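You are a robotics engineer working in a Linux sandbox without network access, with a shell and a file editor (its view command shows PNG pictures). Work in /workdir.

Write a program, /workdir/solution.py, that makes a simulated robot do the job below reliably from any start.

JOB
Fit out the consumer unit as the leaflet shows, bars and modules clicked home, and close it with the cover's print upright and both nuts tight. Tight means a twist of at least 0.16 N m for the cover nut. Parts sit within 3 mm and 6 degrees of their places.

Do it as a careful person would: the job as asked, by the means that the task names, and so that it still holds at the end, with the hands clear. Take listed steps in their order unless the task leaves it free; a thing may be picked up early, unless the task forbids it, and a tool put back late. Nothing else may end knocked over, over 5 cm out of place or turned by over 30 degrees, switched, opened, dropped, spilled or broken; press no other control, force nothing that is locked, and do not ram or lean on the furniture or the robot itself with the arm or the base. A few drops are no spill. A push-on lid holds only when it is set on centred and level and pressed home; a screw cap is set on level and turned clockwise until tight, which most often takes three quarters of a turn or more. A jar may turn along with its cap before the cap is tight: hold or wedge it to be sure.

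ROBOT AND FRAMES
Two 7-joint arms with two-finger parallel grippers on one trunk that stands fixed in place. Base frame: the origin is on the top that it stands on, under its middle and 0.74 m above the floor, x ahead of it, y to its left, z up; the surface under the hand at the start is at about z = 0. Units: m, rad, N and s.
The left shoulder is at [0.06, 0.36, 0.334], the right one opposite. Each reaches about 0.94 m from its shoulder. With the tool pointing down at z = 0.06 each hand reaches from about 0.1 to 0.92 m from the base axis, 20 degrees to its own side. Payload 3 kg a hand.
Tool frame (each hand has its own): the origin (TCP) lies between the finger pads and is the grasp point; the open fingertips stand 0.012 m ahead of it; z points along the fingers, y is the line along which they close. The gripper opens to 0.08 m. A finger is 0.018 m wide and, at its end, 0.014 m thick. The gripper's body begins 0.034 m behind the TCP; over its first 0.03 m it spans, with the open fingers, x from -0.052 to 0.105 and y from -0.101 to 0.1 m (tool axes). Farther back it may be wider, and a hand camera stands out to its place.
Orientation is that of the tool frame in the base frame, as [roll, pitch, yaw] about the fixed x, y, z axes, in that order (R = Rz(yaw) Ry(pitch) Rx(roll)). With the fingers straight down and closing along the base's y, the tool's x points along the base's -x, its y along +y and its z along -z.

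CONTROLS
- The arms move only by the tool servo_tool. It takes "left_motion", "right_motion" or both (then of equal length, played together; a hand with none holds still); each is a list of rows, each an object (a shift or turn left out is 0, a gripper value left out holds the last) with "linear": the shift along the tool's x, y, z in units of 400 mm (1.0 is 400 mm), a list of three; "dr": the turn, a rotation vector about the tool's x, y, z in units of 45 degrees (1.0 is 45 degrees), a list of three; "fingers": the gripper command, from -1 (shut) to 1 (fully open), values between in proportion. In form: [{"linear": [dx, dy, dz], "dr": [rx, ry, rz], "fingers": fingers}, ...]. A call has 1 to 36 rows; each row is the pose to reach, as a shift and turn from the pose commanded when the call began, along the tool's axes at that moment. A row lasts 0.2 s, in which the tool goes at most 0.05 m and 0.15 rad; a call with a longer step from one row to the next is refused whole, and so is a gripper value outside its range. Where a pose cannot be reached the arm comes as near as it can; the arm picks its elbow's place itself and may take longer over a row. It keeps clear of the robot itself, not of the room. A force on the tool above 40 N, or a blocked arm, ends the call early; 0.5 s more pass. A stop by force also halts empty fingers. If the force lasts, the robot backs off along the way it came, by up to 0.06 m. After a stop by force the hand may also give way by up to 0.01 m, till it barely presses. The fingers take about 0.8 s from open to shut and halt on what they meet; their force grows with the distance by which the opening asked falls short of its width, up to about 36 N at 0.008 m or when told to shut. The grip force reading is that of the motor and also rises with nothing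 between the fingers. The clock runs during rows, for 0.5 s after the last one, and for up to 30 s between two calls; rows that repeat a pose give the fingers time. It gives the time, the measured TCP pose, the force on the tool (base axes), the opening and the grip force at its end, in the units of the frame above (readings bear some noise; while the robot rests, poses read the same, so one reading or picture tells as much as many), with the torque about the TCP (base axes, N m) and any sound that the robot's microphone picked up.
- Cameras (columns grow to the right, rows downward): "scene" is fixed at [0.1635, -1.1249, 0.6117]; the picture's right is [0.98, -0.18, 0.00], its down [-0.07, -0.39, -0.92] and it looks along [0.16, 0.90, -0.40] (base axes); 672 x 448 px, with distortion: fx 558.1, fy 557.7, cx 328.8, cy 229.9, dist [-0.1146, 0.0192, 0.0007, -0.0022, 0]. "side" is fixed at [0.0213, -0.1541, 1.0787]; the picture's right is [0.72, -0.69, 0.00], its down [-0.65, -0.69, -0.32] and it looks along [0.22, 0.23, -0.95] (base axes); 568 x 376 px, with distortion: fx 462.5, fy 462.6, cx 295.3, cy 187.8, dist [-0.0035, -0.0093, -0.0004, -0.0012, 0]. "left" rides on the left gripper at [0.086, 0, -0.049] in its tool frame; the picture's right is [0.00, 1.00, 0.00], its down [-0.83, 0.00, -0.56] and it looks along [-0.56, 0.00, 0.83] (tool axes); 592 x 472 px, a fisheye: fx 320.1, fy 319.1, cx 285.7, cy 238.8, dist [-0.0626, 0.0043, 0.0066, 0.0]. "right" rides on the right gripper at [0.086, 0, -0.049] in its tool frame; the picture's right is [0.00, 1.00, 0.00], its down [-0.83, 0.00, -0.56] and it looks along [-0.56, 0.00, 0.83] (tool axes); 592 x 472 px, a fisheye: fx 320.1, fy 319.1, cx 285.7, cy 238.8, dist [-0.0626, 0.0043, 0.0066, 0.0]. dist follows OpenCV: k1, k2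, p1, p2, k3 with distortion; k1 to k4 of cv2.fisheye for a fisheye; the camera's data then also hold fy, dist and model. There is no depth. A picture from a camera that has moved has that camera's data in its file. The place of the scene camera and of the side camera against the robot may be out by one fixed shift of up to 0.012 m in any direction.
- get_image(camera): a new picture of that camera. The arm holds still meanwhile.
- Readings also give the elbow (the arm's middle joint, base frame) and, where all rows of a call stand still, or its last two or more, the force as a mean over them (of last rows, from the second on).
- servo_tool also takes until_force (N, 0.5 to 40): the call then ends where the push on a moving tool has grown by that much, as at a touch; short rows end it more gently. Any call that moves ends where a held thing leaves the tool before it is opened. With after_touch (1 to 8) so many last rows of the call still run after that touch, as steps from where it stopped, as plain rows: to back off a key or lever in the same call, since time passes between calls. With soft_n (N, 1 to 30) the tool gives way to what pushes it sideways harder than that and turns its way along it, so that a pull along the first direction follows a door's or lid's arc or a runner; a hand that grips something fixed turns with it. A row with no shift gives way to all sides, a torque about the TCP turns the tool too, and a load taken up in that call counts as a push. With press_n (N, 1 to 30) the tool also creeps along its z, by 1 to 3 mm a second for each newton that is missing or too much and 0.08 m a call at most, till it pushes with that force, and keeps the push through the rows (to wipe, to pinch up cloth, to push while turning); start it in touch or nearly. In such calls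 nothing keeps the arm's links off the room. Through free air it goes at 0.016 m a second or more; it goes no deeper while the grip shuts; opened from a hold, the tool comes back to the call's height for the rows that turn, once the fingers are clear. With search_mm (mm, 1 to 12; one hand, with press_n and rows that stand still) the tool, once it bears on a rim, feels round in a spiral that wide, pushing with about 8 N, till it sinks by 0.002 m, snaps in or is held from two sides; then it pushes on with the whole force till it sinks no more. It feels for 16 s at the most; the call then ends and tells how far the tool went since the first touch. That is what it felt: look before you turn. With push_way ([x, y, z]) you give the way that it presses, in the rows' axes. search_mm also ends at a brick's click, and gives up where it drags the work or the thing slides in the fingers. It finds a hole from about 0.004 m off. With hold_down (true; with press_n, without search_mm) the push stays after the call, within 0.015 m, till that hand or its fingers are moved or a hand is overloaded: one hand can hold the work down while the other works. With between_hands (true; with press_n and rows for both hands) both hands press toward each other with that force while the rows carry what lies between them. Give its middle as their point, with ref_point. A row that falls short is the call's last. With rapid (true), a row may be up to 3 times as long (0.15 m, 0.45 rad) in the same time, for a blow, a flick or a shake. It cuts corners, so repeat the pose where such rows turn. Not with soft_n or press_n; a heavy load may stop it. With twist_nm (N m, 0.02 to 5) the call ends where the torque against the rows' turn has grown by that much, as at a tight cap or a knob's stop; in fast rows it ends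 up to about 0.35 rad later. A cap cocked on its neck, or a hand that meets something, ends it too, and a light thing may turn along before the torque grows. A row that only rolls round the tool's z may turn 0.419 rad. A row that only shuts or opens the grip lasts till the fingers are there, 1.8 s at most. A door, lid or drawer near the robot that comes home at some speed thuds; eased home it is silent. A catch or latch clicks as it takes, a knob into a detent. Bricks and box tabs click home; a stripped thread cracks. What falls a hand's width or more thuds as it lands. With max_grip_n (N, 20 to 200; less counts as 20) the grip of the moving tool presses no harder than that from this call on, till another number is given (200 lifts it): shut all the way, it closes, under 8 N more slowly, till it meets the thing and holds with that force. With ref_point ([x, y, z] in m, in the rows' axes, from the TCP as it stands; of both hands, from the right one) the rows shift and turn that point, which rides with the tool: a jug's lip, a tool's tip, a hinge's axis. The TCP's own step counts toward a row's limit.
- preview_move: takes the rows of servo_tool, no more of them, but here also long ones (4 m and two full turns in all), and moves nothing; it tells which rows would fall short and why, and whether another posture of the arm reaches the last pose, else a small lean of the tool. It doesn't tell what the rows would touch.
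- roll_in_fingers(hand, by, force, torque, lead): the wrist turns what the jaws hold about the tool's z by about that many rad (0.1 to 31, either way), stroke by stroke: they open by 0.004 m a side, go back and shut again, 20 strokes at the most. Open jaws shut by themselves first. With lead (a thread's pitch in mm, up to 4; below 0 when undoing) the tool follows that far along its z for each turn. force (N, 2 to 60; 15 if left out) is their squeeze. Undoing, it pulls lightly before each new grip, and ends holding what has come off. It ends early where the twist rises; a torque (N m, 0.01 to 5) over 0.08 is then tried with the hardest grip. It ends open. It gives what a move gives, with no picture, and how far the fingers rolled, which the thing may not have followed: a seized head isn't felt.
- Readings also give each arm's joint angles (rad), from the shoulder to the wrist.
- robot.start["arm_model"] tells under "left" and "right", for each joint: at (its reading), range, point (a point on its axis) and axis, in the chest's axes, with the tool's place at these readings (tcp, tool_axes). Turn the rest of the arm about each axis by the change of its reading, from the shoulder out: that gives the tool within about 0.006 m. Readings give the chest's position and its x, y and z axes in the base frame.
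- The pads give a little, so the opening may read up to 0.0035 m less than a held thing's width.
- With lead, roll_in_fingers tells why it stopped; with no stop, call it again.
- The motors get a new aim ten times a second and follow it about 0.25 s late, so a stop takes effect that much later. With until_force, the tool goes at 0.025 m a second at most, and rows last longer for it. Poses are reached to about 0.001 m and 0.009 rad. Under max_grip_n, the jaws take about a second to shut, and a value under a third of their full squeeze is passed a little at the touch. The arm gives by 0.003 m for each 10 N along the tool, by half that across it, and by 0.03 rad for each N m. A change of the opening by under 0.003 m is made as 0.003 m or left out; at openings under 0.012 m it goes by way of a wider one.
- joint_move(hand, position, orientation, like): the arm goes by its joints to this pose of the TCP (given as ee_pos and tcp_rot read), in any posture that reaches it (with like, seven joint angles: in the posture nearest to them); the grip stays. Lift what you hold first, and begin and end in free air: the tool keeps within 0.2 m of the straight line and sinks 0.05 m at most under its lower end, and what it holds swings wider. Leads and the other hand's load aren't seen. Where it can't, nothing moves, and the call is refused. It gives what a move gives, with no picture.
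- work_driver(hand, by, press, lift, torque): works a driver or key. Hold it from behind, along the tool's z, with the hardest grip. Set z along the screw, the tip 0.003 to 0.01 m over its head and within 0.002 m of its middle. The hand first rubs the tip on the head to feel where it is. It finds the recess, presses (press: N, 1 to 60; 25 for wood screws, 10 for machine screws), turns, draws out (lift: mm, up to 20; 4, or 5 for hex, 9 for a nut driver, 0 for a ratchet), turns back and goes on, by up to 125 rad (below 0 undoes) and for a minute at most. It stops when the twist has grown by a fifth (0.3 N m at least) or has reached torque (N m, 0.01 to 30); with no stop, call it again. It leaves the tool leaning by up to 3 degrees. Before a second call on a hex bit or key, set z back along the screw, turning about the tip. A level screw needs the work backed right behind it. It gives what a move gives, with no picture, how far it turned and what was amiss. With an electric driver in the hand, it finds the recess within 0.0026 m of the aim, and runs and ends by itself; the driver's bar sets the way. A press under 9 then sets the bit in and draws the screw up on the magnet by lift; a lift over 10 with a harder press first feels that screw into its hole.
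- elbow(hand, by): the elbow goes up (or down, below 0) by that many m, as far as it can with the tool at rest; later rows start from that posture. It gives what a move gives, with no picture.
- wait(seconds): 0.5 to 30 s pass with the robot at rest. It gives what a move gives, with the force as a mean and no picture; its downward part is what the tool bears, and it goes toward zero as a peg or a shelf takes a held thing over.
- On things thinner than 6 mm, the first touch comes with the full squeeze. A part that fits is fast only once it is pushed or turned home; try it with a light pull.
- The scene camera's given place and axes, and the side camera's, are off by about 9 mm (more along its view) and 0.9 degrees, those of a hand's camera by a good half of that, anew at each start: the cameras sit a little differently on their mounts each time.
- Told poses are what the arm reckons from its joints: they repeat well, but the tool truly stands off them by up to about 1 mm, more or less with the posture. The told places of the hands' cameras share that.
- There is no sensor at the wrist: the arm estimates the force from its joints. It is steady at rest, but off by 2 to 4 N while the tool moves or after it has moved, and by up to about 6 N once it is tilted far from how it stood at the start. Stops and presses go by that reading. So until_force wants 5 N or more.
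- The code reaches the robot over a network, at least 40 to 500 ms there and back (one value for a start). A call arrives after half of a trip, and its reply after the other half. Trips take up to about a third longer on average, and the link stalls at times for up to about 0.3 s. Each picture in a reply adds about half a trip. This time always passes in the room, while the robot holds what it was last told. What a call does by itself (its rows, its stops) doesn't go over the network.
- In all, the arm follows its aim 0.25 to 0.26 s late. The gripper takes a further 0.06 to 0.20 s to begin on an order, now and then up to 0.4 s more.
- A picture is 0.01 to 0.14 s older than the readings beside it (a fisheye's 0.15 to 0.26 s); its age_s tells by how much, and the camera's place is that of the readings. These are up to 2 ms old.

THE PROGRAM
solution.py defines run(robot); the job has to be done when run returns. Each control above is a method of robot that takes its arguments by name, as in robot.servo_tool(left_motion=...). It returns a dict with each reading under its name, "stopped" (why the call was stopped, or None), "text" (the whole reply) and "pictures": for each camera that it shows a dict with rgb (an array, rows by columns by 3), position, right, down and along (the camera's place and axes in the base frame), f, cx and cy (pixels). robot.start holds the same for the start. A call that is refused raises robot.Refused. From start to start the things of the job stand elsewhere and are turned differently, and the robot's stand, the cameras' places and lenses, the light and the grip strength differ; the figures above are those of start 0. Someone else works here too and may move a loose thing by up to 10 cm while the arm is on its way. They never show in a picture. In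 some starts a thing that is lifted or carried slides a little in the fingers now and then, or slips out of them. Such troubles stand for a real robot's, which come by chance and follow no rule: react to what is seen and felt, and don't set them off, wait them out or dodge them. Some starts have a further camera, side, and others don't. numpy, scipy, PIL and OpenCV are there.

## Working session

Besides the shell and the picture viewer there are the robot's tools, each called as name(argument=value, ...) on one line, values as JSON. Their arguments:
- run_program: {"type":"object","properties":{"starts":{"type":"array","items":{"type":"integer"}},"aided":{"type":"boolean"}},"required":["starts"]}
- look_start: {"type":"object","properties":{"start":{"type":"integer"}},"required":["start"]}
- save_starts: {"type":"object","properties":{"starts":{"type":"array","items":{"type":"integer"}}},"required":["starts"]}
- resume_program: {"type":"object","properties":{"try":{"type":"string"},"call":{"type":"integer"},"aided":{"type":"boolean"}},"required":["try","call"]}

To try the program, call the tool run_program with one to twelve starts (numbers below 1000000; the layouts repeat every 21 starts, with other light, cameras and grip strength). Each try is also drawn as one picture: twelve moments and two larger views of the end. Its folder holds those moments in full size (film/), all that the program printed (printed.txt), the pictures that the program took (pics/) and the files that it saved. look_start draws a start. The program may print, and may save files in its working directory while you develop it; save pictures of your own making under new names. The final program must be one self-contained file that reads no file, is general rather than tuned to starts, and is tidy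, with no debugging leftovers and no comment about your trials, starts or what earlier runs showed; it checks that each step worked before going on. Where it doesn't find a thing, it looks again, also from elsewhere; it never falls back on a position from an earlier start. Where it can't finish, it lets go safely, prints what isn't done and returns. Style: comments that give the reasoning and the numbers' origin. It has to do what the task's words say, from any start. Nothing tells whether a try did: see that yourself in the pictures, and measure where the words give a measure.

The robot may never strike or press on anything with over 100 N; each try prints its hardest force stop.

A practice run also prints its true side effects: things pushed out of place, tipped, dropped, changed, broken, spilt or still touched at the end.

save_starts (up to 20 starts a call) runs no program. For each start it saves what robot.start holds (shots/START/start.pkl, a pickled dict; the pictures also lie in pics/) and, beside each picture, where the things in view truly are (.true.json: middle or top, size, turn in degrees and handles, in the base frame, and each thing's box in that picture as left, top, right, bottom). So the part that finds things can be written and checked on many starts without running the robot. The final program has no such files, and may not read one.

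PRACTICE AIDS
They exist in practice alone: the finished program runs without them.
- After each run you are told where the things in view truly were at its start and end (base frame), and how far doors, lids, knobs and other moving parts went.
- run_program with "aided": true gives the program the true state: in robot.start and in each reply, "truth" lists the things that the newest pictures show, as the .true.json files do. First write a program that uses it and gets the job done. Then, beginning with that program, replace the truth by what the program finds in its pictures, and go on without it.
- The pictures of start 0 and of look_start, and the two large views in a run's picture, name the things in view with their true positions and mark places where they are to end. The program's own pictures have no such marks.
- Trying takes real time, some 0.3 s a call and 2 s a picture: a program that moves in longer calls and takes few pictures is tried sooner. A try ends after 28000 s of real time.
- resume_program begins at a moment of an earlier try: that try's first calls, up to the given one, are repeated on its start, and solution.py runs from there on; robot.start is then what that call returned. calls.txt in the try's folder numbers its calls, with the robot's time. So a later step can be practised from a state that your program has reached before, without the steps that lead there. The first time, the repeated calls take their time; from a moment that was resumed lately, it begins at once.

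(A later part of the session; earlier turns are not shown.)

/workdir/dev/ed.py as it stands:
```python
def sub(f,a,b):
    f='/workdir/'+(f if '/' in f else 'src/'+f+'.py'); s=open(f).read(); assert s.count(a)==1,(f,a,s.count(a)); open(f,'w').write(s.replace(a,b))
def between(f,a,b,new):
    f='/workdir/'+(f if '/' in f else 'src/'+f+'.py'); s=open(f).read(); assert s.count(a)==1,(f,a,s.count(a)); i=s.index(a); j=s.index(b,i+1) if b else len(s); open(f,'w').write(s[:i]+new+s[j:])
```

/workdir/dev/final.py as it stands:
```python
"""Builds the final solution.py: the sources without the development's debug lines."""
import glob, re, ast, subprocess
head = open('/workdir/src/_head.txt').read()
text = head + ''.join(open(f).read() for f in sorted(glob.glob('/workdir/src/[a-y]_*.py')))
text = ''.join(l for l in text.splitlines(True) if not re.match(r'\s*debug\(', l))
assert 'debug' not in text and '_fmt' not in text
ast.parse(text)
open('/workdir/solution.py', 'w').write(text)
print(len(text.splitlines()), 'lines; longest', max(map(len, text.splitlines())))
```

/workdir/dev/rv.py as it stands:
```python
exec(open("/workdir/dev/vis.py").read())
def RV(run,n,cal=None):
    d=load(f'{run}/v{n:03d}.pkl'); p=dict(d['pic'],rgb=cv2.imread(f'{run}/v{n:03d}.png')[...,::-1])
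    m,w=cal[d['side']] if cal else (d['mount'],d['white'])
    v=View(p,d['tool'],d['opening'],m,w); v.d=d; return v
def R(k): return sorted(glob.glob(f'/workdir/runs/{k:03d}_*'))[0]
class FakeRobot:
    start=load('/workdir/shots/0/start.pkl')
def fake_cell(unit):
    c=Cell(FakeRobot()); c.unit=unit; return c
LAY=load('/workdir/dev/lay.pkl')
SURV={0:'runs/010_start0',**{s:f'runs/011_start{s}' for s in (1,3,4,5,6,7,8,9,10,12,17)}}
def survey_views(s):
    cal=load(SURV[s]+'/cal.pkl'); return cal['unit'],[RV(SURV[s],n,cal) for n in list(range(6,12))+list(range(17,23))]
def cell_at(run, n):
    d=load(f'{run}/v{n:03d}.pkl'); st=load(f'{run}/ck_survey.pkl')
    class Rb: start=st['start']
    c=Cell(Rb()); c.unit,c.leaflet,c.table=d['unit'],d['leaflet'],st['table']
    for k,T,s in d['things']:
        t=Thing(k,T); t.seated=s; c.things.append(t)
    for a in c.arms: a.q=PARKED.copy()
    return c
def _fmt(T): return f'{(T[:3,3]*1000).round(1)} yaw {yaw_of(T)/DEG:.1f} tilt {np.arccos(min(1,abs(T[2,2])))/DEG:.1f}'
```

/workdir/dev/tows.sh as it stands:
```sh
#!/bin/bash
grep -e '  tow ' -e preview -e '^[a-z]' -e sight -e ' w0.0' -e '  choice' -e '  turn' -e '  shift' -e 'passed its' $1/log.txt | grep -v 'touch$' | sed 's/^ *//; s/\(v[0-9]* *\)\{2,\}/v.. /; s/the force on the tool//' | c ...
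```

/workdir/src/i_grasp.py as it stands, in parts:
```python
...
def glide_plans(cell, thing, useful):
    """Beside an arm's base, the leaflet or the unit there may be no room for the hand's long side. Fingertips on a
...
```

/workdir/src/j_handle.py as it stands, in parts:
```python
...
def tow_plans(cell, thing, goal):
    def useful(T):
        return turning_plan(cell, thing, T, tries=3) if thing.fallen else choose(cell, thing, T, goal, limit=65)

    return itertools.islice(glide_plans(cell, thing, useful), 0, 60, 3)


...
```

```bash
cd /workdir; sed -i "s/-e '  tow '/-e '  tow ' -e preview/" dev/tows.sh; dev/tows.sh runs/066_start28
```

```text
v26   sight earth 0.88 -0.0 0.3 -0.0 0 0 0
tow right [180.9 337.4  37. ] yaw -19.5 tilt 35.0 -> [184.5 317.8  37. ] yaw -19.5 tilt 35.0 
v27   sight earth 1.00 0.6 0.7 0.0 -0 -0 -6
tow left [187.  317.6  36.9] yaw -169.7 tilt 45.0 -> [240.8 286.4  36.8] yaw -124.7 tilt 45.0 
preview: w0 left hand would fall short: row 2 (row 2: the arm would meet the robot's body; short by 0.013 m and 0.0 ra
v28   sight earth 1.00 -0.1 0.3 0.0 0 -0 0
tow right [187.3 317.8  36.9] yaw -169.7 tilt 45.0 -> [214.4 264.8  36.9] yaw -154.7 tilt 45.0 
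preview: w0 right hand would fall short: row 2 (row 2: the arm would meet the robot's body; short by 0.012 m and 0.0 r
v29   sight earth 0.94 -0.3 -0.1 -0.1 -0 -0 1
tow right [183.8 319.1  36.9] yaw -49.7 tilt 30.0 -> [269.6 236.3  36.9] yaw -4.7 tilt 30.0 
preview: w0 right hand would fall short: row 2 (row 2: the arm would meet the robot's body; short by 0.048 m and 0.0 r
v30   sight earth 0.95 0.3 -1.1 -0.0 -0 -0 -27
tow left [184.9 317.9  36.8] yaw -156.2 tilt 45.0 -> [150.  170.4  36.8] yaw 173.8 tilt 45.0 
preview: w0 left hand would fall short: row 2, 3 (row 2: the arm would meet the robot's body; short by 0.011 m and 0.0
v31   sight earth 1.00 0.4 0.9 0.0 -0 -0 22
tow left [186.1 315.3  36.8] yaw 130.1 tilt 45.0 -> [204.6 290.6  36.8] yaw 145.1 tilt 45.0 
preview: w0 left hand would fall short: row 2 (row 2: the arm would meet the robot's body; short by 0.013 m and 0.0 ra
v32   sight earth 1.00 -0.0 0.2 -0.0 0 -0 4
tow right [186.1 315.1  36.8] yaw 115.3 tilt 45.0 -> [200.4 236.4  36.8] yaw 115.3 tilt 45.0 
v33   sight earth 0.84 -1.4 -0.1 -0.0 -0 -0 -10
tow right [194.9 246.4  37. ] yaw -170.4 tilt 35.0 -> [188.2 216.3  37. ] yaw 174.6 tilt 35.0 
choice right cost 45 q [ 1.3  0.4  0.1  2.1  0.   0.3 -0.1] [191.7 245.5  18.4] yaw -95.2 tilt 15.0 
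v34   sight earth 0.98 -0.8 -1.0 -0.1 -0 -0 29
```

```bash
cd /workdir; python3 - <<'EOF'
exec(open('/workdir/dev/ed.py').read())
sub('j_handle',"glide_plans(cell, thing, useful), 0, 60, 3)","glide_plans(cell, thing, useful), 12)")
EOF
time (for l in "7 0 1 2 3 4 5 8 9 10" "6 16 11 12 13 14 15 17 18 19"; do python3 dev/t86.py $l 2>&1 | tail -12 & done; wait)
```

```text
7 neu:r20 [r tow 3 lean 35] [l tow 7 lean 45] ear:r60 18 s
0 [r tow 10 lean 30] neu:l60 [l tow 10 lean 35] ear:l62 28 s
1 neu:r33 [l tow 16 lean 45] ear:r54 10 s
2 neu:l50 [r tow 19 lean 45] ear:r33 9 s
3 neu:r23 [l tow 16 lean 45] ear:r60 8 s
4 neu:r17 [r tow 16 lean 30] ear:l51 9 s
5 neu:l18 ear:r44 3 s
8 neu:r19 ear:r65 2 s
9 neu:r23 ear:l32 4 s
10 [l tow 13 lean 0] neu:r52 [l tow 10 lean 35] ear:r42 34 s
6 [r tow 10 lean 20] neu:r52 [r tow 6 lean 45] [l tow 7 lean 45] ear:r48 30 s
16 neu:r34 [l tow 4 lean 45] [l tow 7 lean 45] ear:l54 8 s
11 neu:r45 [l tow 7 lean 45] ear:r65 4 s
12 [l tow 10 lean 35] neu:l47 [l tow 6 lean 45] [l tow 7 lean 35] ear:l49 28 s
13 [r tow 13 lean 35] neu:r37 ear:l62 18 s
14 neu:r54 [l tow 10 lean 45] ear:r46 14 s
15 neu:r35 [l tow 10 lean 35] ear:l58 13 s
17 neu:r56 [l tow 10 lean 45] ear:r61 8 s
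18 neu:r32 [r tow 13 lean 35] ear:r17 9 s
19 neu:r29 [l tow 13 lean 45] ear:r30 7 s
real	2m19.283s
user	4m22.144s
sys	0m1.244s
```

```bash
cd /workdir; cat src/k_seat.py src/l_close.py; cat src/_head.txt
```

```text
# ---------------------------------------------------------------- setting parts in

def at(x, y, z):
    return pose(np.array([x, y, z]) * MM)


def press(arm, wanted):
    """Push down from a touch until one more catch holds, or `wanted` in all. False if 30 N are not enough.

    The arm gives 3 to 5 mm for each 10 N and stops by itself at 40 N.
    """
    arm.go(arm.tool)  # a neighbour that was pushed out of its catch snaps back now, and must not be counted
    idle, wanted = arm.force, min(wanted, arm.cell.clicks + 1)
    for _ in range(14):
        # A pressing arm also bends sideways; its aim follows, or friction would take up the push.
        push = arm.force - idle
        step = -2 * MM if push[2] < 20 else -1.2 * MM
        deeper = moved(arm.aim, np.r_[0.15 * MM * push[:2], step])
        if arm.cell.clicks >= wanted or push[2] > 30 or arm.go(deeper, step=0.003):
            break
    return arm.cell.clicks >= wanted


def fingertips_on(arm, T):
    """Set the open fingertips down on something at the tool pose T in the unit. Returns that pose as it was seen."""
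    cell, opening = arm.cell, 0.06
    ways = [(access(arm, cell.unit @ P, opening, cell.solids(), np.zeros((1, 4)), -0.002, True), P)
            for P in (T, T @ flat(0, 0, np.pi))]
    if not any(way for way, _ in ways):
        raise NoWay(f'the {arm.side} hand cannot get there')
    way, T = min((w for w in ways if w[0]), key=lambda w: w[0][0])
    arm.take_over()
    arm.grip(opening)
    arm.travel(way[1])
    T = locate_unit(cell, arm.look()) @ T
    arm.descend(raised(T, 0.025))
    arm.touch(raised(T, -0.004), 0.002)
    return T


def press_again(cell):
    """While a catch is open, press one part after another, the newest first: modules on their shoulders, bars on top."""
    wanted = len(cell.clipped())
    for thing in sorted(cell.clipped(), key=lambda t: (t.kind in BARS, t.T[1, 3])):
        top, yaw = (22, 90 * DEG) if thing.kind in BARS else (SHOULDER, 0)
        for arm in cell.arms[::-1] if cell.clicks < wanted else ():
            with contextlib.suppress(NoWay):
                fingertips_on(arm, inv(cell.unit) @ thing.T @ pose((0, 0, (top + 12) * MM), downward(yaw)))
                press(arm, wanted)
                withdraw(arm)
                break
    if cell.clicks < wanted:
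        print('All parts have been pressed again, but one click is still missing.')
    cell.clicks = wanted


def line_up(arm, place, entry, lead=np.eye(4)):
    """Bring the load to 5 mm above its guides, which start `entry` above its place. Returns that place as now seen."""
    cell = arm.cell
    place = inv(cell.unit) @ carry(arm, twins(arm.load.kind, cell.unit @ place))
    T = observe(arm) @ lead @ place @ inv(arm.held)
    if not arm.reaches([raised(T, entry + 0.02), raised(T, -0.008)]):
        raise Trouble(f'the {arm.side} arm cannot get down to the place of the {arm.load.kind}')
    arm.move(pose((*T[:2, 3], arm.aim[2, 3]), T[:3, :3]))
    arm.descend(raised(T, entry + 0.025))
    arm.move(raised(T, entry + 0.005), step=0.005, until_force=TOUCH + 4)
    return observe(arm) @ place


def home_in(arm, goal, height, points):
    """Bring some points of the load `height` above where they are at its goal, to within 0.3 mm sideways.

    The joints stick, so the tool stops up to 1 mm beside its aim, but much alike each time it comes down from above.
    Returns the goal to aim at.
    """
    aim = goal
    for _ in range(6):
        arm.move(raised(aim, height + 0.006) @ inv(arm.held), step=0.005)
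        arm.move(raised(aim, height) @ inv(arm.held), step=0.002)
        reached = raised(arm.tool @ arm.held, -height)
        debug('home', inv(goal) @ reached)
        if np.abs(apply(reached, points) - apply(goal, points))[:, :2].max() < 0.3 * MM:
            break
        aim = aim @ twist(0.7 * untwist(inv(reached) @ goal))
    return aim


def feel_down(arm, goal, entry, sunk, tries, points=None):
    """Lower the load to within `sunk` of its goal. If it lands on a rim, try again beside that, by `tries` in mm.
    Where there is little play, `points` are those of the load that must come down exactly."""
    for dx, dy in tries:
        aim = moved(goal, arm.cell.unit[:3, :3] @ (dx * MM, dy * MM, 0))
        if points:
            aim = home_in(arm, aim, entry + 0.002, points)
        else:
            arm.move(raised(aim, entry + 0.002) @ inv(arm.held), step=0.004)
        T = aim @ inv(arm.held)
        arm.touch(raised(T, -0.001), 0.002)
        check_load(arm)
        debug(f'touch {dx} {dy}', inv(goal) @ arm.tool @ arm.held)
        if arm.tool[2, 3] - T[2, 3] < sunk:
            return
        arm.move(pose((*arm.aim[:2, 3], T[2, 3] + entry + 0.002), T[:3, :3]), step=0.004)
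    raise Trouble(f'the {arm.load.kind} does not go in')


ROUND = [(0, 0), (0, 0.8), (0, -0.8), (1.2, 0), (-1.2, 0), (1.2, 1.2), (-1.2, -1.2), (1.2, -1.2), (-1.2, 1.2)]


def click_home(arm, place):
    thing = arm.load
    if not press(arm, len(arm.cell.clipped()) + 1):
        raise Trouble(f'the {thing.kind} does not click')
    let_go(arm, arm.width + RELEASE + MM)
    thing.T, thing.seated = arm.cell.unit @ place, True


def fit_bar(arm, place):
    """The pocket's rim is 3 mm high and leaves 1 mm all round. The camera places a bar least well along its length."""
    goal, along = line_up(arm, place, 0.003), [(x, 0) for x in (0, 1.3, -1.3, 2.6, -2.6, 4, -4)]
    sunk = 0.003 if arm.load.tries else 0.002  # where the height leaves a doubt, the click decides
    feel_down(arm, goal, 0.003, sunk, along + ROUND[1:3], [(-0.04, 0, 0), (0.04, 0, 0)])
    click_home(arm, place)


def fit_module(arm, place):
    """Down beside the row, then along the rail to its place; the catch takes within about 1.5 mm of that.

    If it has not clicked before, the module goes on till the tool lags behind its aim, at its neighbour.
    """
    goal, left = line_up(arm, place, 0.0055, at(4, 0, 0)), -arm.cell.unit[:3, 0]
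    feel_down(arm, goal, 0.0055, 0.004, [(2.5, dy) for dy in (0, 0.8, -0.8, 1.6, -1.6)])
    arm.go(raised(arm.tool, 0.7 * MM))
    for _ in range(10):
        gap, lag = np.array([goal - arm.tool @ arm.held, arm.aim - arm.tool])[:, :3, 3] @ left / MM
        if gap < (-2 if arm.load.tries else 0.2) or lag > 1.5:
            break
        arm.go(moved(arm.aim, max(gap - lag - 0.8, 0.5) * MM * left), step=0.0007)
    debug(f'beside lag {lag:.1f}', inv(goal) @ arm.tool @ arm.held)
    click_home(arm, place)


def placed(arm, thing, place):
    """Whether a picture shows a thing in its place, to within 2 mm."""
    cell, view = arm.cell, arm.look()
    thing.T = cell.unit @ place
    goal = locate_unit(cell, view) @ place
    T, support = fit([view], thing.shape, goal, cell.scene(without=thing), [0.002] * 3 + [0.02] * 3, (4, 3, 2, 1.5))
    debug(f'placed {support:.2f}', inv(goal) @ T)
    return support > 0.5 and np.linalg.norm((T - goal)[:3, 3]) < 2 * MM


def confirm(arm, thing, place):
    thing.seated = placed(arm, thing, place)
    if not thing.seated:
        arm.cell.lose(thing)
        raise Trouble(f'the {thing.kind} is not down in its place')


def fit_inlet(arm, place):
    """An inlet slides down over the wall by its own weight; nothing clicks."""
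    thing, goal = arm.load, line_up(arm, place, 0.024)
    feel_down(arm, goal, 0.024, 0.012, ROUND, [(-0.014, 0, 0), (0.014, 0, 0)])
    let_go(arm, arm.width + 8 * MM)
    confirm(arm, thing, place)


# ---------------------------------------------------------------- comb, cover and nuts

COMB_SEAT = at(0, SLOT_Y, RAIL_SEAT + SHOULDER - TOOTH)
TIGHT = 0.16  # N m, from the job


def dip_comb(arm, hover):
    """A finger does not fit between the comb and the modules' noses, so the comb cannot be held till it is in.
    Held aslant, its far tooth reaches 6 mm into its slot. That guides the other teeth as the comb drops."""
    cell = arm.cell
    hover = inv(cell.unit) @ carry(arm, twins('comb', cell.unit @ hover))
    above, front = arm.aim, moved(arm.aim, -0.095 * cell.unit[:3, 1])
    if arm.reaches([front]):  # grey on grey hardly shows, so the comb is measured over the wood
        arm.move(front)
    observe(arm)
    arm.move(above)
    arm.descend(raised(cell.unit @ hover @ inv(arm.held), 0.012))
    unit = locate_unit(cell, arm.look())
    end = np.sign(inv(arm.held)[0, 3])
    far = at(-54 * end, 0, 0)
    # Swinging down about the slot's rim draws the tooth's tip 0.5 mm outward.
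    along = 0.5 * end + (0, 1.3, -1.3)[arm.load.tries % 3]
    goal = unit @ hover @ at(along, 0, 0) @ far @ pose(R=turn(1, -end * DIP * DEG)) @ inv(far)
    tips = apply(inv(unit) @ goal @ inv(arm.held), [(-0.009, 0, 0.012), (0.009, 0, 0.012)])[:, 2].min()
    T = home_in(arm, raised(goal, (RAIL_SEAT + NOSE + 1) * MM - tips), 0.009, far[None, :3, 3]) @ inv(arm.held)
    lever = np.cross((T @ arm.held @ far - T)[:3, 3], UP)

    def borne():
        """The upward push on the far tooth, from the force and, less exactly, from the torque."""
        return 0.7 * arm.force[2] + 0.3 * arm.torque @ lever / (lever @ lever)

    def beside(*offset):
        return moved(T, unit[:3, :3] @ offset * MM)

    # The tooth has 0.85 mm of play. Weaving from side to side, it also finds its slot from twice as far.
    weave = [(0, 7), (0, 5.5), (0, 4.5), (1, 4.2), (1.8, 4), (0.6, 3.7),
             (-0.6, 3.4), (-1.8, 3), (-0.6, 2.6), (0, 2), (0, 1), (0, 0)]
    idle = borne()
    blocked = arm.play([beside(0, y, z) for y, z in weave], until_force=TOUCH + 4)
    # On top of a module the tooth bears about 3.5 N, at which the comb turns in the fingers. Then it is slid about.
    for x, y in () if blocked else ((1.8, 0), (-1.8, 0), (0, 1.5), (0, -1.5), (3.3, 0), (-3.3, 0), (0, 0)):
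        check_load(arm)
        debug(f'comb borne {borne() - idle:.1f} {arm.force} {arm.torque}', inv(T) @ arm.tool)
        if borne() - idle < 1.7:
            return
        arm.go(beside(x, y, 0), step=0.001)
    raise Trouble('the comb does not find its slots')


def press_comb(arm, comb):
    """The fingertips tell by their height whether the comb is down; if it is not, they work it in."""
    cell = arm.cell
    comb.T = cell.unit @ COMB_SEAT
    T = fingertips_on(arm, COMB_SEAT @ pose((0, 0.003, 0.033), downward(90 * DEG)))
    debug('touch', inv(T) @ arm.tool)
    if arm.tool[2, 3] > T[2, 3] + 2 * MM:
        arm.go(arm.aim, press_n=12, search_mm=3)
        debug('searched', inv(T) @ arm.tool)
    comb.seated = abs(arm.tool[2, 3] - T[2, 3]) < 2 * MM
    arm.go(arm.tool)
    withdraw(arm)
    if not comb.seated:
        cell.lose(comb)
        raise Trouble('the comb is not down in its slots')


def fit_comb(arm, hover):
    comb = arm.load
    dip_comb(arm, hover)
    let_go(arm, 0.013)
    press_comb(arm, comb)


def comb_at_slots(cell):
    """The comb, if it has fallen so that its teeth are at their slots."""
    for comb in cell.loose('comb'):
        T = inv(cell.unit @ COMB_SEAT) @ comb.T
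        if T[2, 2] > 0.85 and np.abs(T[:2, 3]).max() < 8 * MM:
            return comb
    return None


def fit_cover(arm, place):
    """The window leaves 0.7 mm round the modules' noses, the holes 1 mm round the studs."""
    cover, goal = arm.load, line_up(arm, place, 0.016)
    feel_down(arm, goal, 0.013, 0.003, ROUND[:1], [(side * STUD_X * MM, 0, COVER_TOP * MM) for side in (-1, 1)])
    let_go(arm, 0.024)
    confirm(arm, cover, place)


def roll(arm, T, **options):
    """From the tool pose T, roll the nut in the fingers. True if its twist has risen to the torque asked for."""
    arm.move(pose(arm.aim[:3, 3], T[:3, :3]))
    arm.move(T, step=0.004)
    arm.cell.call('roll_in_fingers', hand=arm.side, **options)
    arm.aim = arm.tool
    debug(f'rolled {options} {_fmt(arm.tool)} {arm.opening}')
    if arm.opening < 0.015:
        arm.grip(0.03)
        raise Trouble('the nut is no longer between the fingers')
    return 'twist' in (arm.cell.stopped or '')


def tighten(arm, hub):
    """Short strokes with the hardest grip, each over one of the knurl's twelve corners, to half as much again as is asked.
    If the jaws ride over the corners before that, they take hold deeper, for which there is room across the row."""
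    across = yaw_of(arm.tool) + wrap(yaw_of(arm.cell.unit) - yaw_of(arm.tool), np.pi)
    for deeper, share in ((0, 1.5), (7, 1.5), (7, 1.3), (7, 1.1)):
        if roll(arm, pose(hub - deeper * MM * UP, downward(across + 0.3)), by=0.6, lead=0.1, force=60, torque=share * TIGHT):
            return True
    return False


def fit_nut(arm, place):
    """The stud's top 3.5 mm lead the nut in; its thread then takes about six turns of 1 mm."""
    cell, nut = arm.cell, arm.load
    goal = line_up(arm, place, 0.014)
    feel_down(arm, raised(goal, 0.006), 0.004, 0.0018, ROUND, [(0, 0, 0)])
    # The fingers sweep all round the stud, so their tips stay 2.5 mm above the modules' levers.
    hub = moved(goal, (RAIL_SEAT + LEVER + 2.5 + 12) * MM * UP - place[2, 3] * UP)[:3, 3]
    arm.load, nut.T = None, cell.unit @ place
    try:
        for turns in range(12):
            down = roll(arm, pose(hub, downward(yaw_of(arm.tool))), by=6.3, lead=1, torque=0.08)
            if (down or turns > 6) and tighten(arm, hub):
                break
        else:
            raise Trouble('the nut does not get tight')
    except Trouble:
        cell.lose(nut)
        raise
    withdraw(arm)
    confirm(arm, nut, place)
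"""Fits out a consumer unit and closes it, with two arms and their hand cameras.

The hand cameras are first calibrated on the unit itself. All parts are then found by matching box models to the
pictures. Each part is measured again before it is taken and while it is held, and goes home by feel; a click, a
depth, a twist or a new picture confirms every step. What slips or has been moved is looked for, stood up and
taken again.
"""
```

```bash
cd /workdir; python3 dev/final.py; python3 dev/lint.py; rm -rf dev/src_067; cp -r src dev/src_067
```

```text
2603 lines; longest 126
unused def run
unused local candidates score
never called run
```

run_program(starts=[1019,1020,1021,1022,1023,1024])

```text
start 1019: the program ran to its end; ended at 2187 s after 985 calls; force stops 0; side effects: none; picture: runs/067_start1019/film.png
truly, at the start (base frame, m): cable inlet middle [0.203, -0.007, 0.012], turned -65.0 degrees; cable inlet middle [0.177, -0.071, 0.012], turned -70.0 degrees; comb busbar middle [0.485, -0.27, 0.015], turned -90.0 degrees; consumer unit cover middle [0.415, 0.379, 0.028], turned -88.0 degrees; neutral bar middle [0.154, 0.222, 0.011], turned -64.0 degrees; earth bar middle [0.178, 0.391, 0.011], turned -62.0 degrees; red main switch middle [0.394, -0.348, 0.037], turned -84.0 degrees; yellow trip switch middle [0.417, -0.206, 0.037], turned -113.0 degrees; purple marked breaker middle [0.242, -0.345, 0.037], turned -96.0 degrees; blue marked breaker middle [0.174, -0.155, 0.037], turned -51.0 degrees; blue marked breaker middle [0.268, -0.402, 0.037], turned -83.0 degrees; black marked breaker middle [0.223, -0.304, 0.037], turned -89.0 degrees; green marked breaker middle [0.388, -0.497, 0.037], turned -94.0 degrees; green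 marked breaker middle [0.288, -0.221, 0.037], turned -117.0 degrees; stair timer module middle [0.38, -0.296, 0.035], turned -87.0 degrees; blank module middle [0.374, -0.401, 0.033], turned -92.0 degrees
truly, at the end (base frame, m): comb busbar middle [0.324, -0.001, 0.067], turned 90.0 degrees; consumer unit cover middle [0.359, 0.0, 0.073], turned -90.0 degrees; neutral bar middle [0.422, 0.06, 0.036], turned -90.0 degrees; earth bar middle [0.422, -0.06, 0.036], turned -90.0 degrees; red main switch middle [0.36, 0.099, 0.059], turned -90.0 degrees; yellow trip switch middle [0.36, 0.063, 0.059], turned -90.0 degrees; purple marked breaker middle [0.36, 0.036, 0.059], turned -90.0 degrees; blue marked breaker middle [0.36, 0.018, 0.059], turned -90.0 degrees; blue marked breaker middle [0.36, 0.0, 0.059], turned -90.0 degrees; black marked breaker middle [0.36, -0.018, 0.059], turned -90.0 degrees; green marked breaker middle [0.36, -0.036, 0.059], turned -90.0 degrees; green marked breaker middle [0.36, -0.054, 0.059], turned -90.0 degrees; stair timer module middle [0.36, -0.072, 0.057], turned -90.0 degrees; blank module middle [0.36, -0.108, 0.055], turned -90.0 degrees; blank module middle [0.36, -0.09, 0.055], turned -90.0 degrees; cover nut middle [0.36, -0.133, 0.092], turned -91.0 degrees
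The consumer unit is fitted out and closed, and both nuts are tight.

start 1020: the program ran to its end; ended at 2107 s after 1125 calls; force stops 1, the hardest at 40 N; side effects: none; picture: runs/067_start1020/film.png
truly, at the start (base frame, m): cable inlet middle [0.227, 0.107, 0.012], turned -86.0 degrees; cable inlet middle [0.188, 0.078, 0.012], turned -63.0 degrees; comb busbar middle [0.485, -0.17, 0.015], turned -90.0 degrees; consumer unit cover middle [0.392, 0.427, 0.028], turned -95.0 degrees; neutral bar middle [0.262, 0.378, 0.011], turned -84.0 degrees; earth bar middle [0.176, 0.402, 0.011], turned -96.0 degrees; red main switch middle [0.379, -0.242, 0.037], turned -78.0 degrees; yellow trip switch middle [0.4, -0.1, 0.037], turned -84.0 degrees; purple marked breaker middle [0.156, -0.212, 0.037], turned -74.0 degrees; blue marked breaker middle [0.256, -0.08, 0.037], turned -108.0 degrees; blue marked breaker middle [0.275, -0.292, 0.037], turned -107.0 degrees; black marked breaker middle [0.153, -0.141, 0.037], turned -74.0 degrees; green marked breaker middle [0.259, -0.358, 0.037], turned -71.0 degrees; green marked breaker middle [0.261, -0.151, 0.037], turned -82.0 degrees; stair timer module middle [0.394, -0.182, 0.035], turned -92.0 degrees; blank module middle [0.388, -0.304, 0.033], turned -86.0 degrees
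truly, at the end (base frame, m): cable inlet middle [0.272, 0.16, 0.033], turned -90.0 degrees; cable inlet middle [0.271, 0.04, 0.033], turned -90.0 degrees; comb busbar middle [0.323, 0.1, 0.067], turned -90.0 degrees; consumer unit cover middle [0.361, 0.1, 0.073], turned -90.0 degrees; neutral bar middle [0.422, 0.16, 0.036], turned 90.0 degrees; earth bar middle [0.422, 0.04, 0.036], turned 90.0 degrees; red main switch middle [0.36, 0.199, 0.059], turned -90.0 degrees; yellow trip switch middle [0.36, 0.163, 0.059], turned -90.0 degrees; purple marked breaker middle [0.36, 0.136, 0.059], turned -90.0 degrees; blue marked breaker middle [0.36, 0.118, 0.059], turned -90.0 degrees; blue marked breaker middle [0.36, 0.1, 0.059], turned -90.0 degrees; black marked breaker middle [0.36, 0.082, 0.059], turned -90.0 degrees; green marked breaker middle [0.36, 0.046, 0.059], turned -90.0 degrees; green marked breaker middle [0.36, 0.064, 0.059], turned -91.0 degrees; stair timer module middle [0.36, 0.028, 0.057], turned -90.0 degrees; blank module middle [0.36, -0.008, 0.055], turned -90.0 degrees
earth: the left hand did not get where it was sent
earth: the left hand did not get where it was sent
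The consumer unit is fitted out and closed, and both nuts are tight.

start 1021: the program ran to its end; ended at 2226 s after 934 calls; force stops 0; side effects: none; picture: runs/067_start1021/film.png
truly, at the start (base frame, m): cable inlet middle [0.208, 0.078, 0.012], turned -117.0 degrees; cable inlet middle [0.214, 0.147, 0.012], turned -125.0 degrees; comb busbar middle [0.485, -0.17, 0.015], turned -90.0 degrees; consumer unit cover middle [0.419, 0.482, 0.028], turned -100.0 degrees; neutral bar middle [0.201, 0.257, 0.011], turned -96.0 degrees; earth bar middle [0.257, 0.476, 0.011], turned -91.0 degrees; red main switch middle [0.387, -0.25, 0.037], turned -90.0 degrees; yellow trip switch middle [0.407, -0.095, 0.037], turned -106.0 degrees; purple marked breaker middle [0.234, -0.236, 0.037], turned -89.0 degrees; blue marked breaker middle [0.254, -0.104, 0.037], turned -70.0 degrees; blue marked breaker middle [0.202, -0.289, 0.037], turned -84.0 degrees; black marked breaker middle [0.263, -0.191, 0.037], turned -90.0 degrees; green marked breaker middle [0.329, -0.399, 0.037], turned -106.0 degrees; green marked breaker middle [0.155, -0.057, 0.037], turned -119.0 degrees; stair timer module middle [0.379, -0.168, 0.035], turned -95.0 degrees; blank module middle [0.323, -0.311, 0.033], turned -82.0 degrees
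truly, at the end (base frame, m): cable inlet middle [0.272, 0.16, 0.033], turned -90.0 degrees; cable inlet middle [0.271, 0.04, 0.033], turned -90.0 degrees; comb busbar middle [0.323, 0.1, 0.067], turned 90.0 degrees; consumer unit cover middle [0.36, 0.099, 0.073], turned -90.0 degrees; neutral bar middle [0.422, 0.16, 0.036], turned -90.0 degrees; red main switch middle [0.36, 0.199, 0.059], turned -90.0 degrees; yellow trip switch middle [0.36, 0.163, 0.059], turned -90.0 degrees; purple marked breaker middle [0.36, 0.136, 0.059], turned -90.0 degrees; blue marked breaker middle [0.36, 0.118, 0.059], turned -90.0 degrees; blue marked breaker middle [0.36, 0.1, 0.059], turned -90.0 degrees; black marked breaker middle [0.36, 0.082, 0.059], turned -90.0 degrees; green marked breaker middle [0.36, 0.046, 0.059], turned -90.0 degrees; green marked breaker middle [0.36, 0.064, 0.059], turned -90.0 degrees; stair timer module middle [0.36, 0.028, 0.057], turned -90.0 degrees; blank module middle [0.36, -0.008, 0.055], turned -90.0 degrees; blank module middle [0.36, 0.01, 0.055], turned -90.0 degrees
The consumer unit is fitted out and closed, and both nuts are tight.

start 1022: the program ran to its end; ended at 2209 s after 1135 calls; force stops 0; side effects: none; picture: runs/067_start1022/film.png
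truly, at the start (base frame, m): cable inlet middle [0.217, -0.055, 0.012], turned -74.0 degrees; cable inlet middle [0.216, -0.118, 0.012], turned -111.0 degrees; comb busbar middle [0.485, -0.37, 0.015], turned -90.0 degrees; consumer unit cover middle [0.382, 0.215, 0.028], turned -92.0 degrees; neutral bar middle [0.128, 0.085, 0.011], turned -87.0 degrees; earth bar middle [0.144, 0.224, 0.011], turned -106.0 degrees; red main switch middle [0.378, -0.429, 0.037], turned -87.0 degrees; yellow trip switch middle [0.418, -0.287, 0.037], turned -82.0 degrees; purple marked breaker middle [0.267, -0.447, 0.037], turned -76.0 degrees; blue marked breaker middle [0.304, -0.294, 0.037], turned -74.0 degrees; blue marked breaker middle [0.271, -0.501, 0.037], turned -92.0 degrees; black marked breaker middle [0.277, -0.394, 0.037], turned -90.0 degrees; green marked breaker middle [0.204, -0.57, 0.037], turned -95.0 degrees; green marked breaker middle [0.187, -0.23, 0.037], turned -80.0 degrees; stair timer module middle [0.387, -0.354, 0.035], turned -86.0 degrees; blank module middle [0.396, -0.482, 0.033], turned -81.0 degrees
truly, at the end (base frame, m): cable inlet middle [0.271, -0.04, 0.033], turned -90.0 degrees; cable inlet middle [0.272, -0.16, 0.033], turned -90.0 degrees; comb busbar middle [0.323, -0.101, 0.067], turned 90.0 degrees; consumer unit cover middle [0.36, -0.099, 0.073], turned -90.0 degrees; neutral bar middle [0.422, -0.04, 0.036], turned -90.0 degrees; earth bar middle [0.422, -0.16, 0.036], turned -90.0 degrees; red main switch middle [0.36, -0.001, 0.059], turned -90.0 degrees; yellow trip switch middle [0.36, -0.037, 0.059], turned -90.0 degrees; purple marked breaker middle [0.36, -0.064, 0.059], turned -90.0 degrees; blue marked breaker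 middle [0.36, -0.082, 0.059], turned -90.0 degrees; blue marked breaker middle [0.36, -0.1, 0.059], turned -90.0 degrees; black marked breaker middle [0.36, -0.118, 0.059], turned -90.0 degrees; green marked breaker middle [0.36, -0.154, 0.059], turned -90.0 degrees; green marked breaker middle [0.36, -0.136, 0.059], turned -90.0 degrees; stair timer module middle [0.36, -0.172, 0.057], turned -90.0 degrees; blank module middle [0.36, -0.19, 0.055], turned -90.0 degrees
neutral: the fingers did not close on the neutral as they should
blue: stopped in row 4 (right hand): the held thing left the tool; the commanded pose is now the measured one
black: stopped in row 8 (left hand): the held thing left the tool; the commanded pose is now the measured one
cover: stopped in row 4 (left hand): the held thing left the tool; the commanded pose is now the measured one
The consumer unit is fitted out and closed, and both nuts are tight.

start 1023: the program ran to its end; ended at 2515 s after 1184 calls; force stops 0; side effects: none; picture: runs/067_start1023/film.png
truly, at the start (base frame, m): cable inlet middle [0.229, 0.13, 0.012], turned -59.0 degrees; cable inlet middle [0.192, 0.05, 0.012], turned -113.0 degrees; comb busbar middle [0.485, -0.22, 0.015], turned -90.0 degrees; consumer unit cover middle [0.393, 0.372, 0.028], turned -99.0 degrees; neutral bar middle [0.166, 0.193, 0.011], turned -118.0 degrees; earth bar middle [0.204, 0.464, 0.011], turned -84.0 degrees; red main switch middle [0.386, -0.303, 0.037], turned -98.0 degrees; yellow trip switch middle [0.389, -0.154, 0.037], turned -95.0 degrees; purple marked breaker middle [0.174, -0.247, 0.037], turned -80.0 degrees; blue marked breaker middle [0.246, -0.139, 0.037], turned -94.0 degrees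; blue marked breaker middle [0.217, -0.337, 0.037], turned -75.0 degrees; black marked breaker middle [0.288, -0.25, 0.037], turned -97.0 degrees; green marked breaker middle [0.335, -0.449, 0.037], turned -83.0 degrees; green marked breaker middle [0.143, -0.113, 0.037], turned -87.0 degrees; stair timer module middle [0.404, -0.23, 0.035], turned -85.0 degrees; blank module middle [0.408, -0.354, 0.033], turned -90.0 degrees
truly, at the end (base frame, m): cable inlet middle [0.272, -0.01, 0.033], turned -90.0 degrees; cable inlet middle [0.271, 0.11, 0.033], turned -90.0 degrees; comb busbar middle [0.324, 0.049, 0.067], turned -90.0 degrees; consumer unit cover middle [0.359, 0.05, 0.073], turned -90.0 degrees; neutral bar middle [0.422, 0.11, 0.036], turned -90.0 degrees; earth bar middle [0.422, -0.01, 0.036], turned 90.0 degrees; red main switch middle [0.36, 0.149, 0.059], turned -90.0 degrees; yellow trip switch middle [0.36, 0.113, 0.059], turned -90.0 degrees; purple marked breaker middle [0.36, 0.086, 0.059], turned -90.0 degrees; blue marked breaker middle [0.36, 0.068, 0.059], turned -90.0 degrees; blue marked breaker middle [0.36, 0.05, 0.059], turned -90.0 degrees; black marked breaker middle [0.36, 0.032, 0.059], turned -90.0 degrees; green marked breaker middle [0.36, -0.004, 0.059], turned -90.0 degrees; green marked breaker middle [0.36, 0.014, 0.059], turned -90.0 degrees; stair timer module middle [0.36, -0.022, 0.057], turned -90.0 degrees; blank module middle [0.36, -0.04, 0.055], turned -90.0 degrees
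purple: stopped in row 5 (right hand): the held thing left the tool; the commanded pose is now the measured one
purple: stopped (right hand): the held thing left the tool; the commanded pose is now the measured one
purple: stopped (left hand): the held thing left the tool; the commanded pose is now the measured one
orange: stopped in row 8 (right hand): the held thing left the tool; the commanded pose is now the measured one
nut: the fingers did not close on the nut as they should
The consumer unit is fitted out and closed, and both nuts are tight.

start 1024: the program ran to its end; ended at 2330 s after 1039 calls; force stops 0; side effects: none; picture: runs/067_start1024/film.png
truly, at the start (base frame, m): cable inlet middle [0.175, 0.044, 0.012], turned -74.0 degrees; cable inlet middle [0.223, -0.015, 0.012], turned -118.0 degrees; comb busbar middle [0.485, -0.27, 0.015], turned -90.0 degrees; consumer unit cover middle [0.436, 0.38, 0.028], turned -107.0 degrees; neutral bar middle [0.243, 0.173, 0.011], turned -114.0 degrees; earth bar middle [0.192, 0.413, 0.011], turned -118.0 degrees; red main switch middle [0.397, -0.336, 0.037], turned -92.0 degrees; yellow trip switch middle [0.397, -0.22, 0.037], turned -108.0 degrees; purple marked breaker middle [0.177, -0.22, 0.037], turned -125.0 degrees; blue marked breaker middle [0.197, -0.129, 0.037], turned -103.0 degrees; blue marked breaker middle [0.284, -0.371, 0.037], turned -108.0 degrees; black marked breaker middle [0.276, -0.202, 0.037], turned -72.0 degrees; green marked breaker middle [0.264, -0.48, 0.037], turned -109.0 degrees; green marked breaker middle [0.272, -0.296, 0.037], turned -95.0 degrees; stair timer module middle [0.409, -0.281, 0.035], turned -88.0 degrees; blank module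 middle [0.391, -0.396, 0.033], turned -99.0 degrees
truly, at the end (base frame, m): cable inlet middle [0.272, -0.06, 0.033], turned -90.0 degrees; cable inlet middle [0.271, 0.06, 0.033], turned -90.0 degrees; comb busbar middle [0.323, -0.001, 0.067], turned 90.0 degrees; consumer unit cover middle [0.359, 0.0, 0.073], turned -90.0 degrees; neutral bar middle [0.422, 0.06, 0.036], turned -90.0 degrees; earth bar middle [0.422, -0.06, 0.036], turned -90.0 degrees; red main switch middle [0.36, 0.099, 0.059], turned -90.0 degrees; yellow trip switch middle [0.36, 0.063, 0.059], turned -90.0 degrees; purple marked breaker middle [0.36, 0.036, 0.059], turned -90.0 degrees; blue marked breaker middle [0.36, 0.018, 0.059], turned -90.0 degrees; blue marked breaker middle [0.36, 0.0, 0.059], turned -90.0 degrees; black marked breaker middle [0.36, -0.018, 0.059], turned -90.0 degrees; green marked breaker middle [0.36, -0.036, 0.059], turned -90.0 degrees; green marked breaker middle [0.36, -0.054, 0.059], turned -90.0 degrees; stair timer module middle [0.36, -0.072, 0.057], turned -90.0 degrees; blank module middle [0.36, -0.108, 0.055], turned -90.0 degrees
earth: the earth is no longer in its place
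The consumer unit is fitted out and closed, and both nuts are tight.
```

```bash
cd /workdir; ls runs/067_start1020/film runs/067_start1020/pics | head -30; cat dev/sheet.py; f=""; for s in 1019 1020 1021 1022 1023 1024; do f="$f $(ls runs/067_start$s/film/*.png | tail -1)"; done; echo $f; python3 dev/sheet.py view/end67.png 3 0.8 $f
```

```text
runs/067_start1020/film:
00_0s.png
01_56s.png
02_144s.png
03_204s.png
04_316s.png
05_491s.png
06_749s.png
07_972s.png
08_1196s.png
09_1400s.png
10_1758s.png
11_2107s.png

runs/067_start1020/pics:
000_left.json
000_left.png
000_right.json
000_right.png
000_scene.json
000_scene.png
000_side.json
000_side.png
005_left.json
005_left.png
009_left.json
009_left.png
012_left.json
012_left.png
016_left.json
import cv2, numpy as np, sys, glob
def sheet(files, out, cols=3, scale=1.0, labels=None):
    ims=[]
    for i,f in enumerate(files):
        im=cv2.imread(f) if isinstance(f,str) else f.copy()
        if im is None: im=np.zeros((100,100,3),np.uint8)
        if scale!=1: im=cv2.resize(im,None,fx=scale,fy=scale,interpolation=cv2.INTER_CUBIC if scale>1 else cv2.INTER_AREA)
        lab=labels[i] if labels else (f if isinstance(f,str) else '')
        cv2.putText(im,str(lab)[-40:],(3,14),0,0.45,(0,0,255),1)
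        ims.append(im)
    h=max(i.shape[0] for i in ims); w=max(i.shape[1] for i in ims)
    rows=(len(ims)+cols-1)//cols
    S=np.zeros((rows*h,cols*w,3),np.uint8)
    for k,im in enumerate(ims):
        r,c=divmod(k,cols); S[r*h:r*h+im.shape[0],c*w:c*w+im.shape[1]]=im
    cv2.imwrite(out,S)
if __name__=='__main__':
    sheet(sys.argv[4:],sys.argv[1],int(sys.argv[2]),float(sys.argv[3]))
runs/067_start1019/film/11_2187s.png runs/067_start1020/film/11_2107s.png runs/067_start1021/film/11_2226s.png runs/067_start1022/film/11_2209s.png runs/067_start1023/film/11_2515s.png runs/067_start1024/film/11_2330s.png
```

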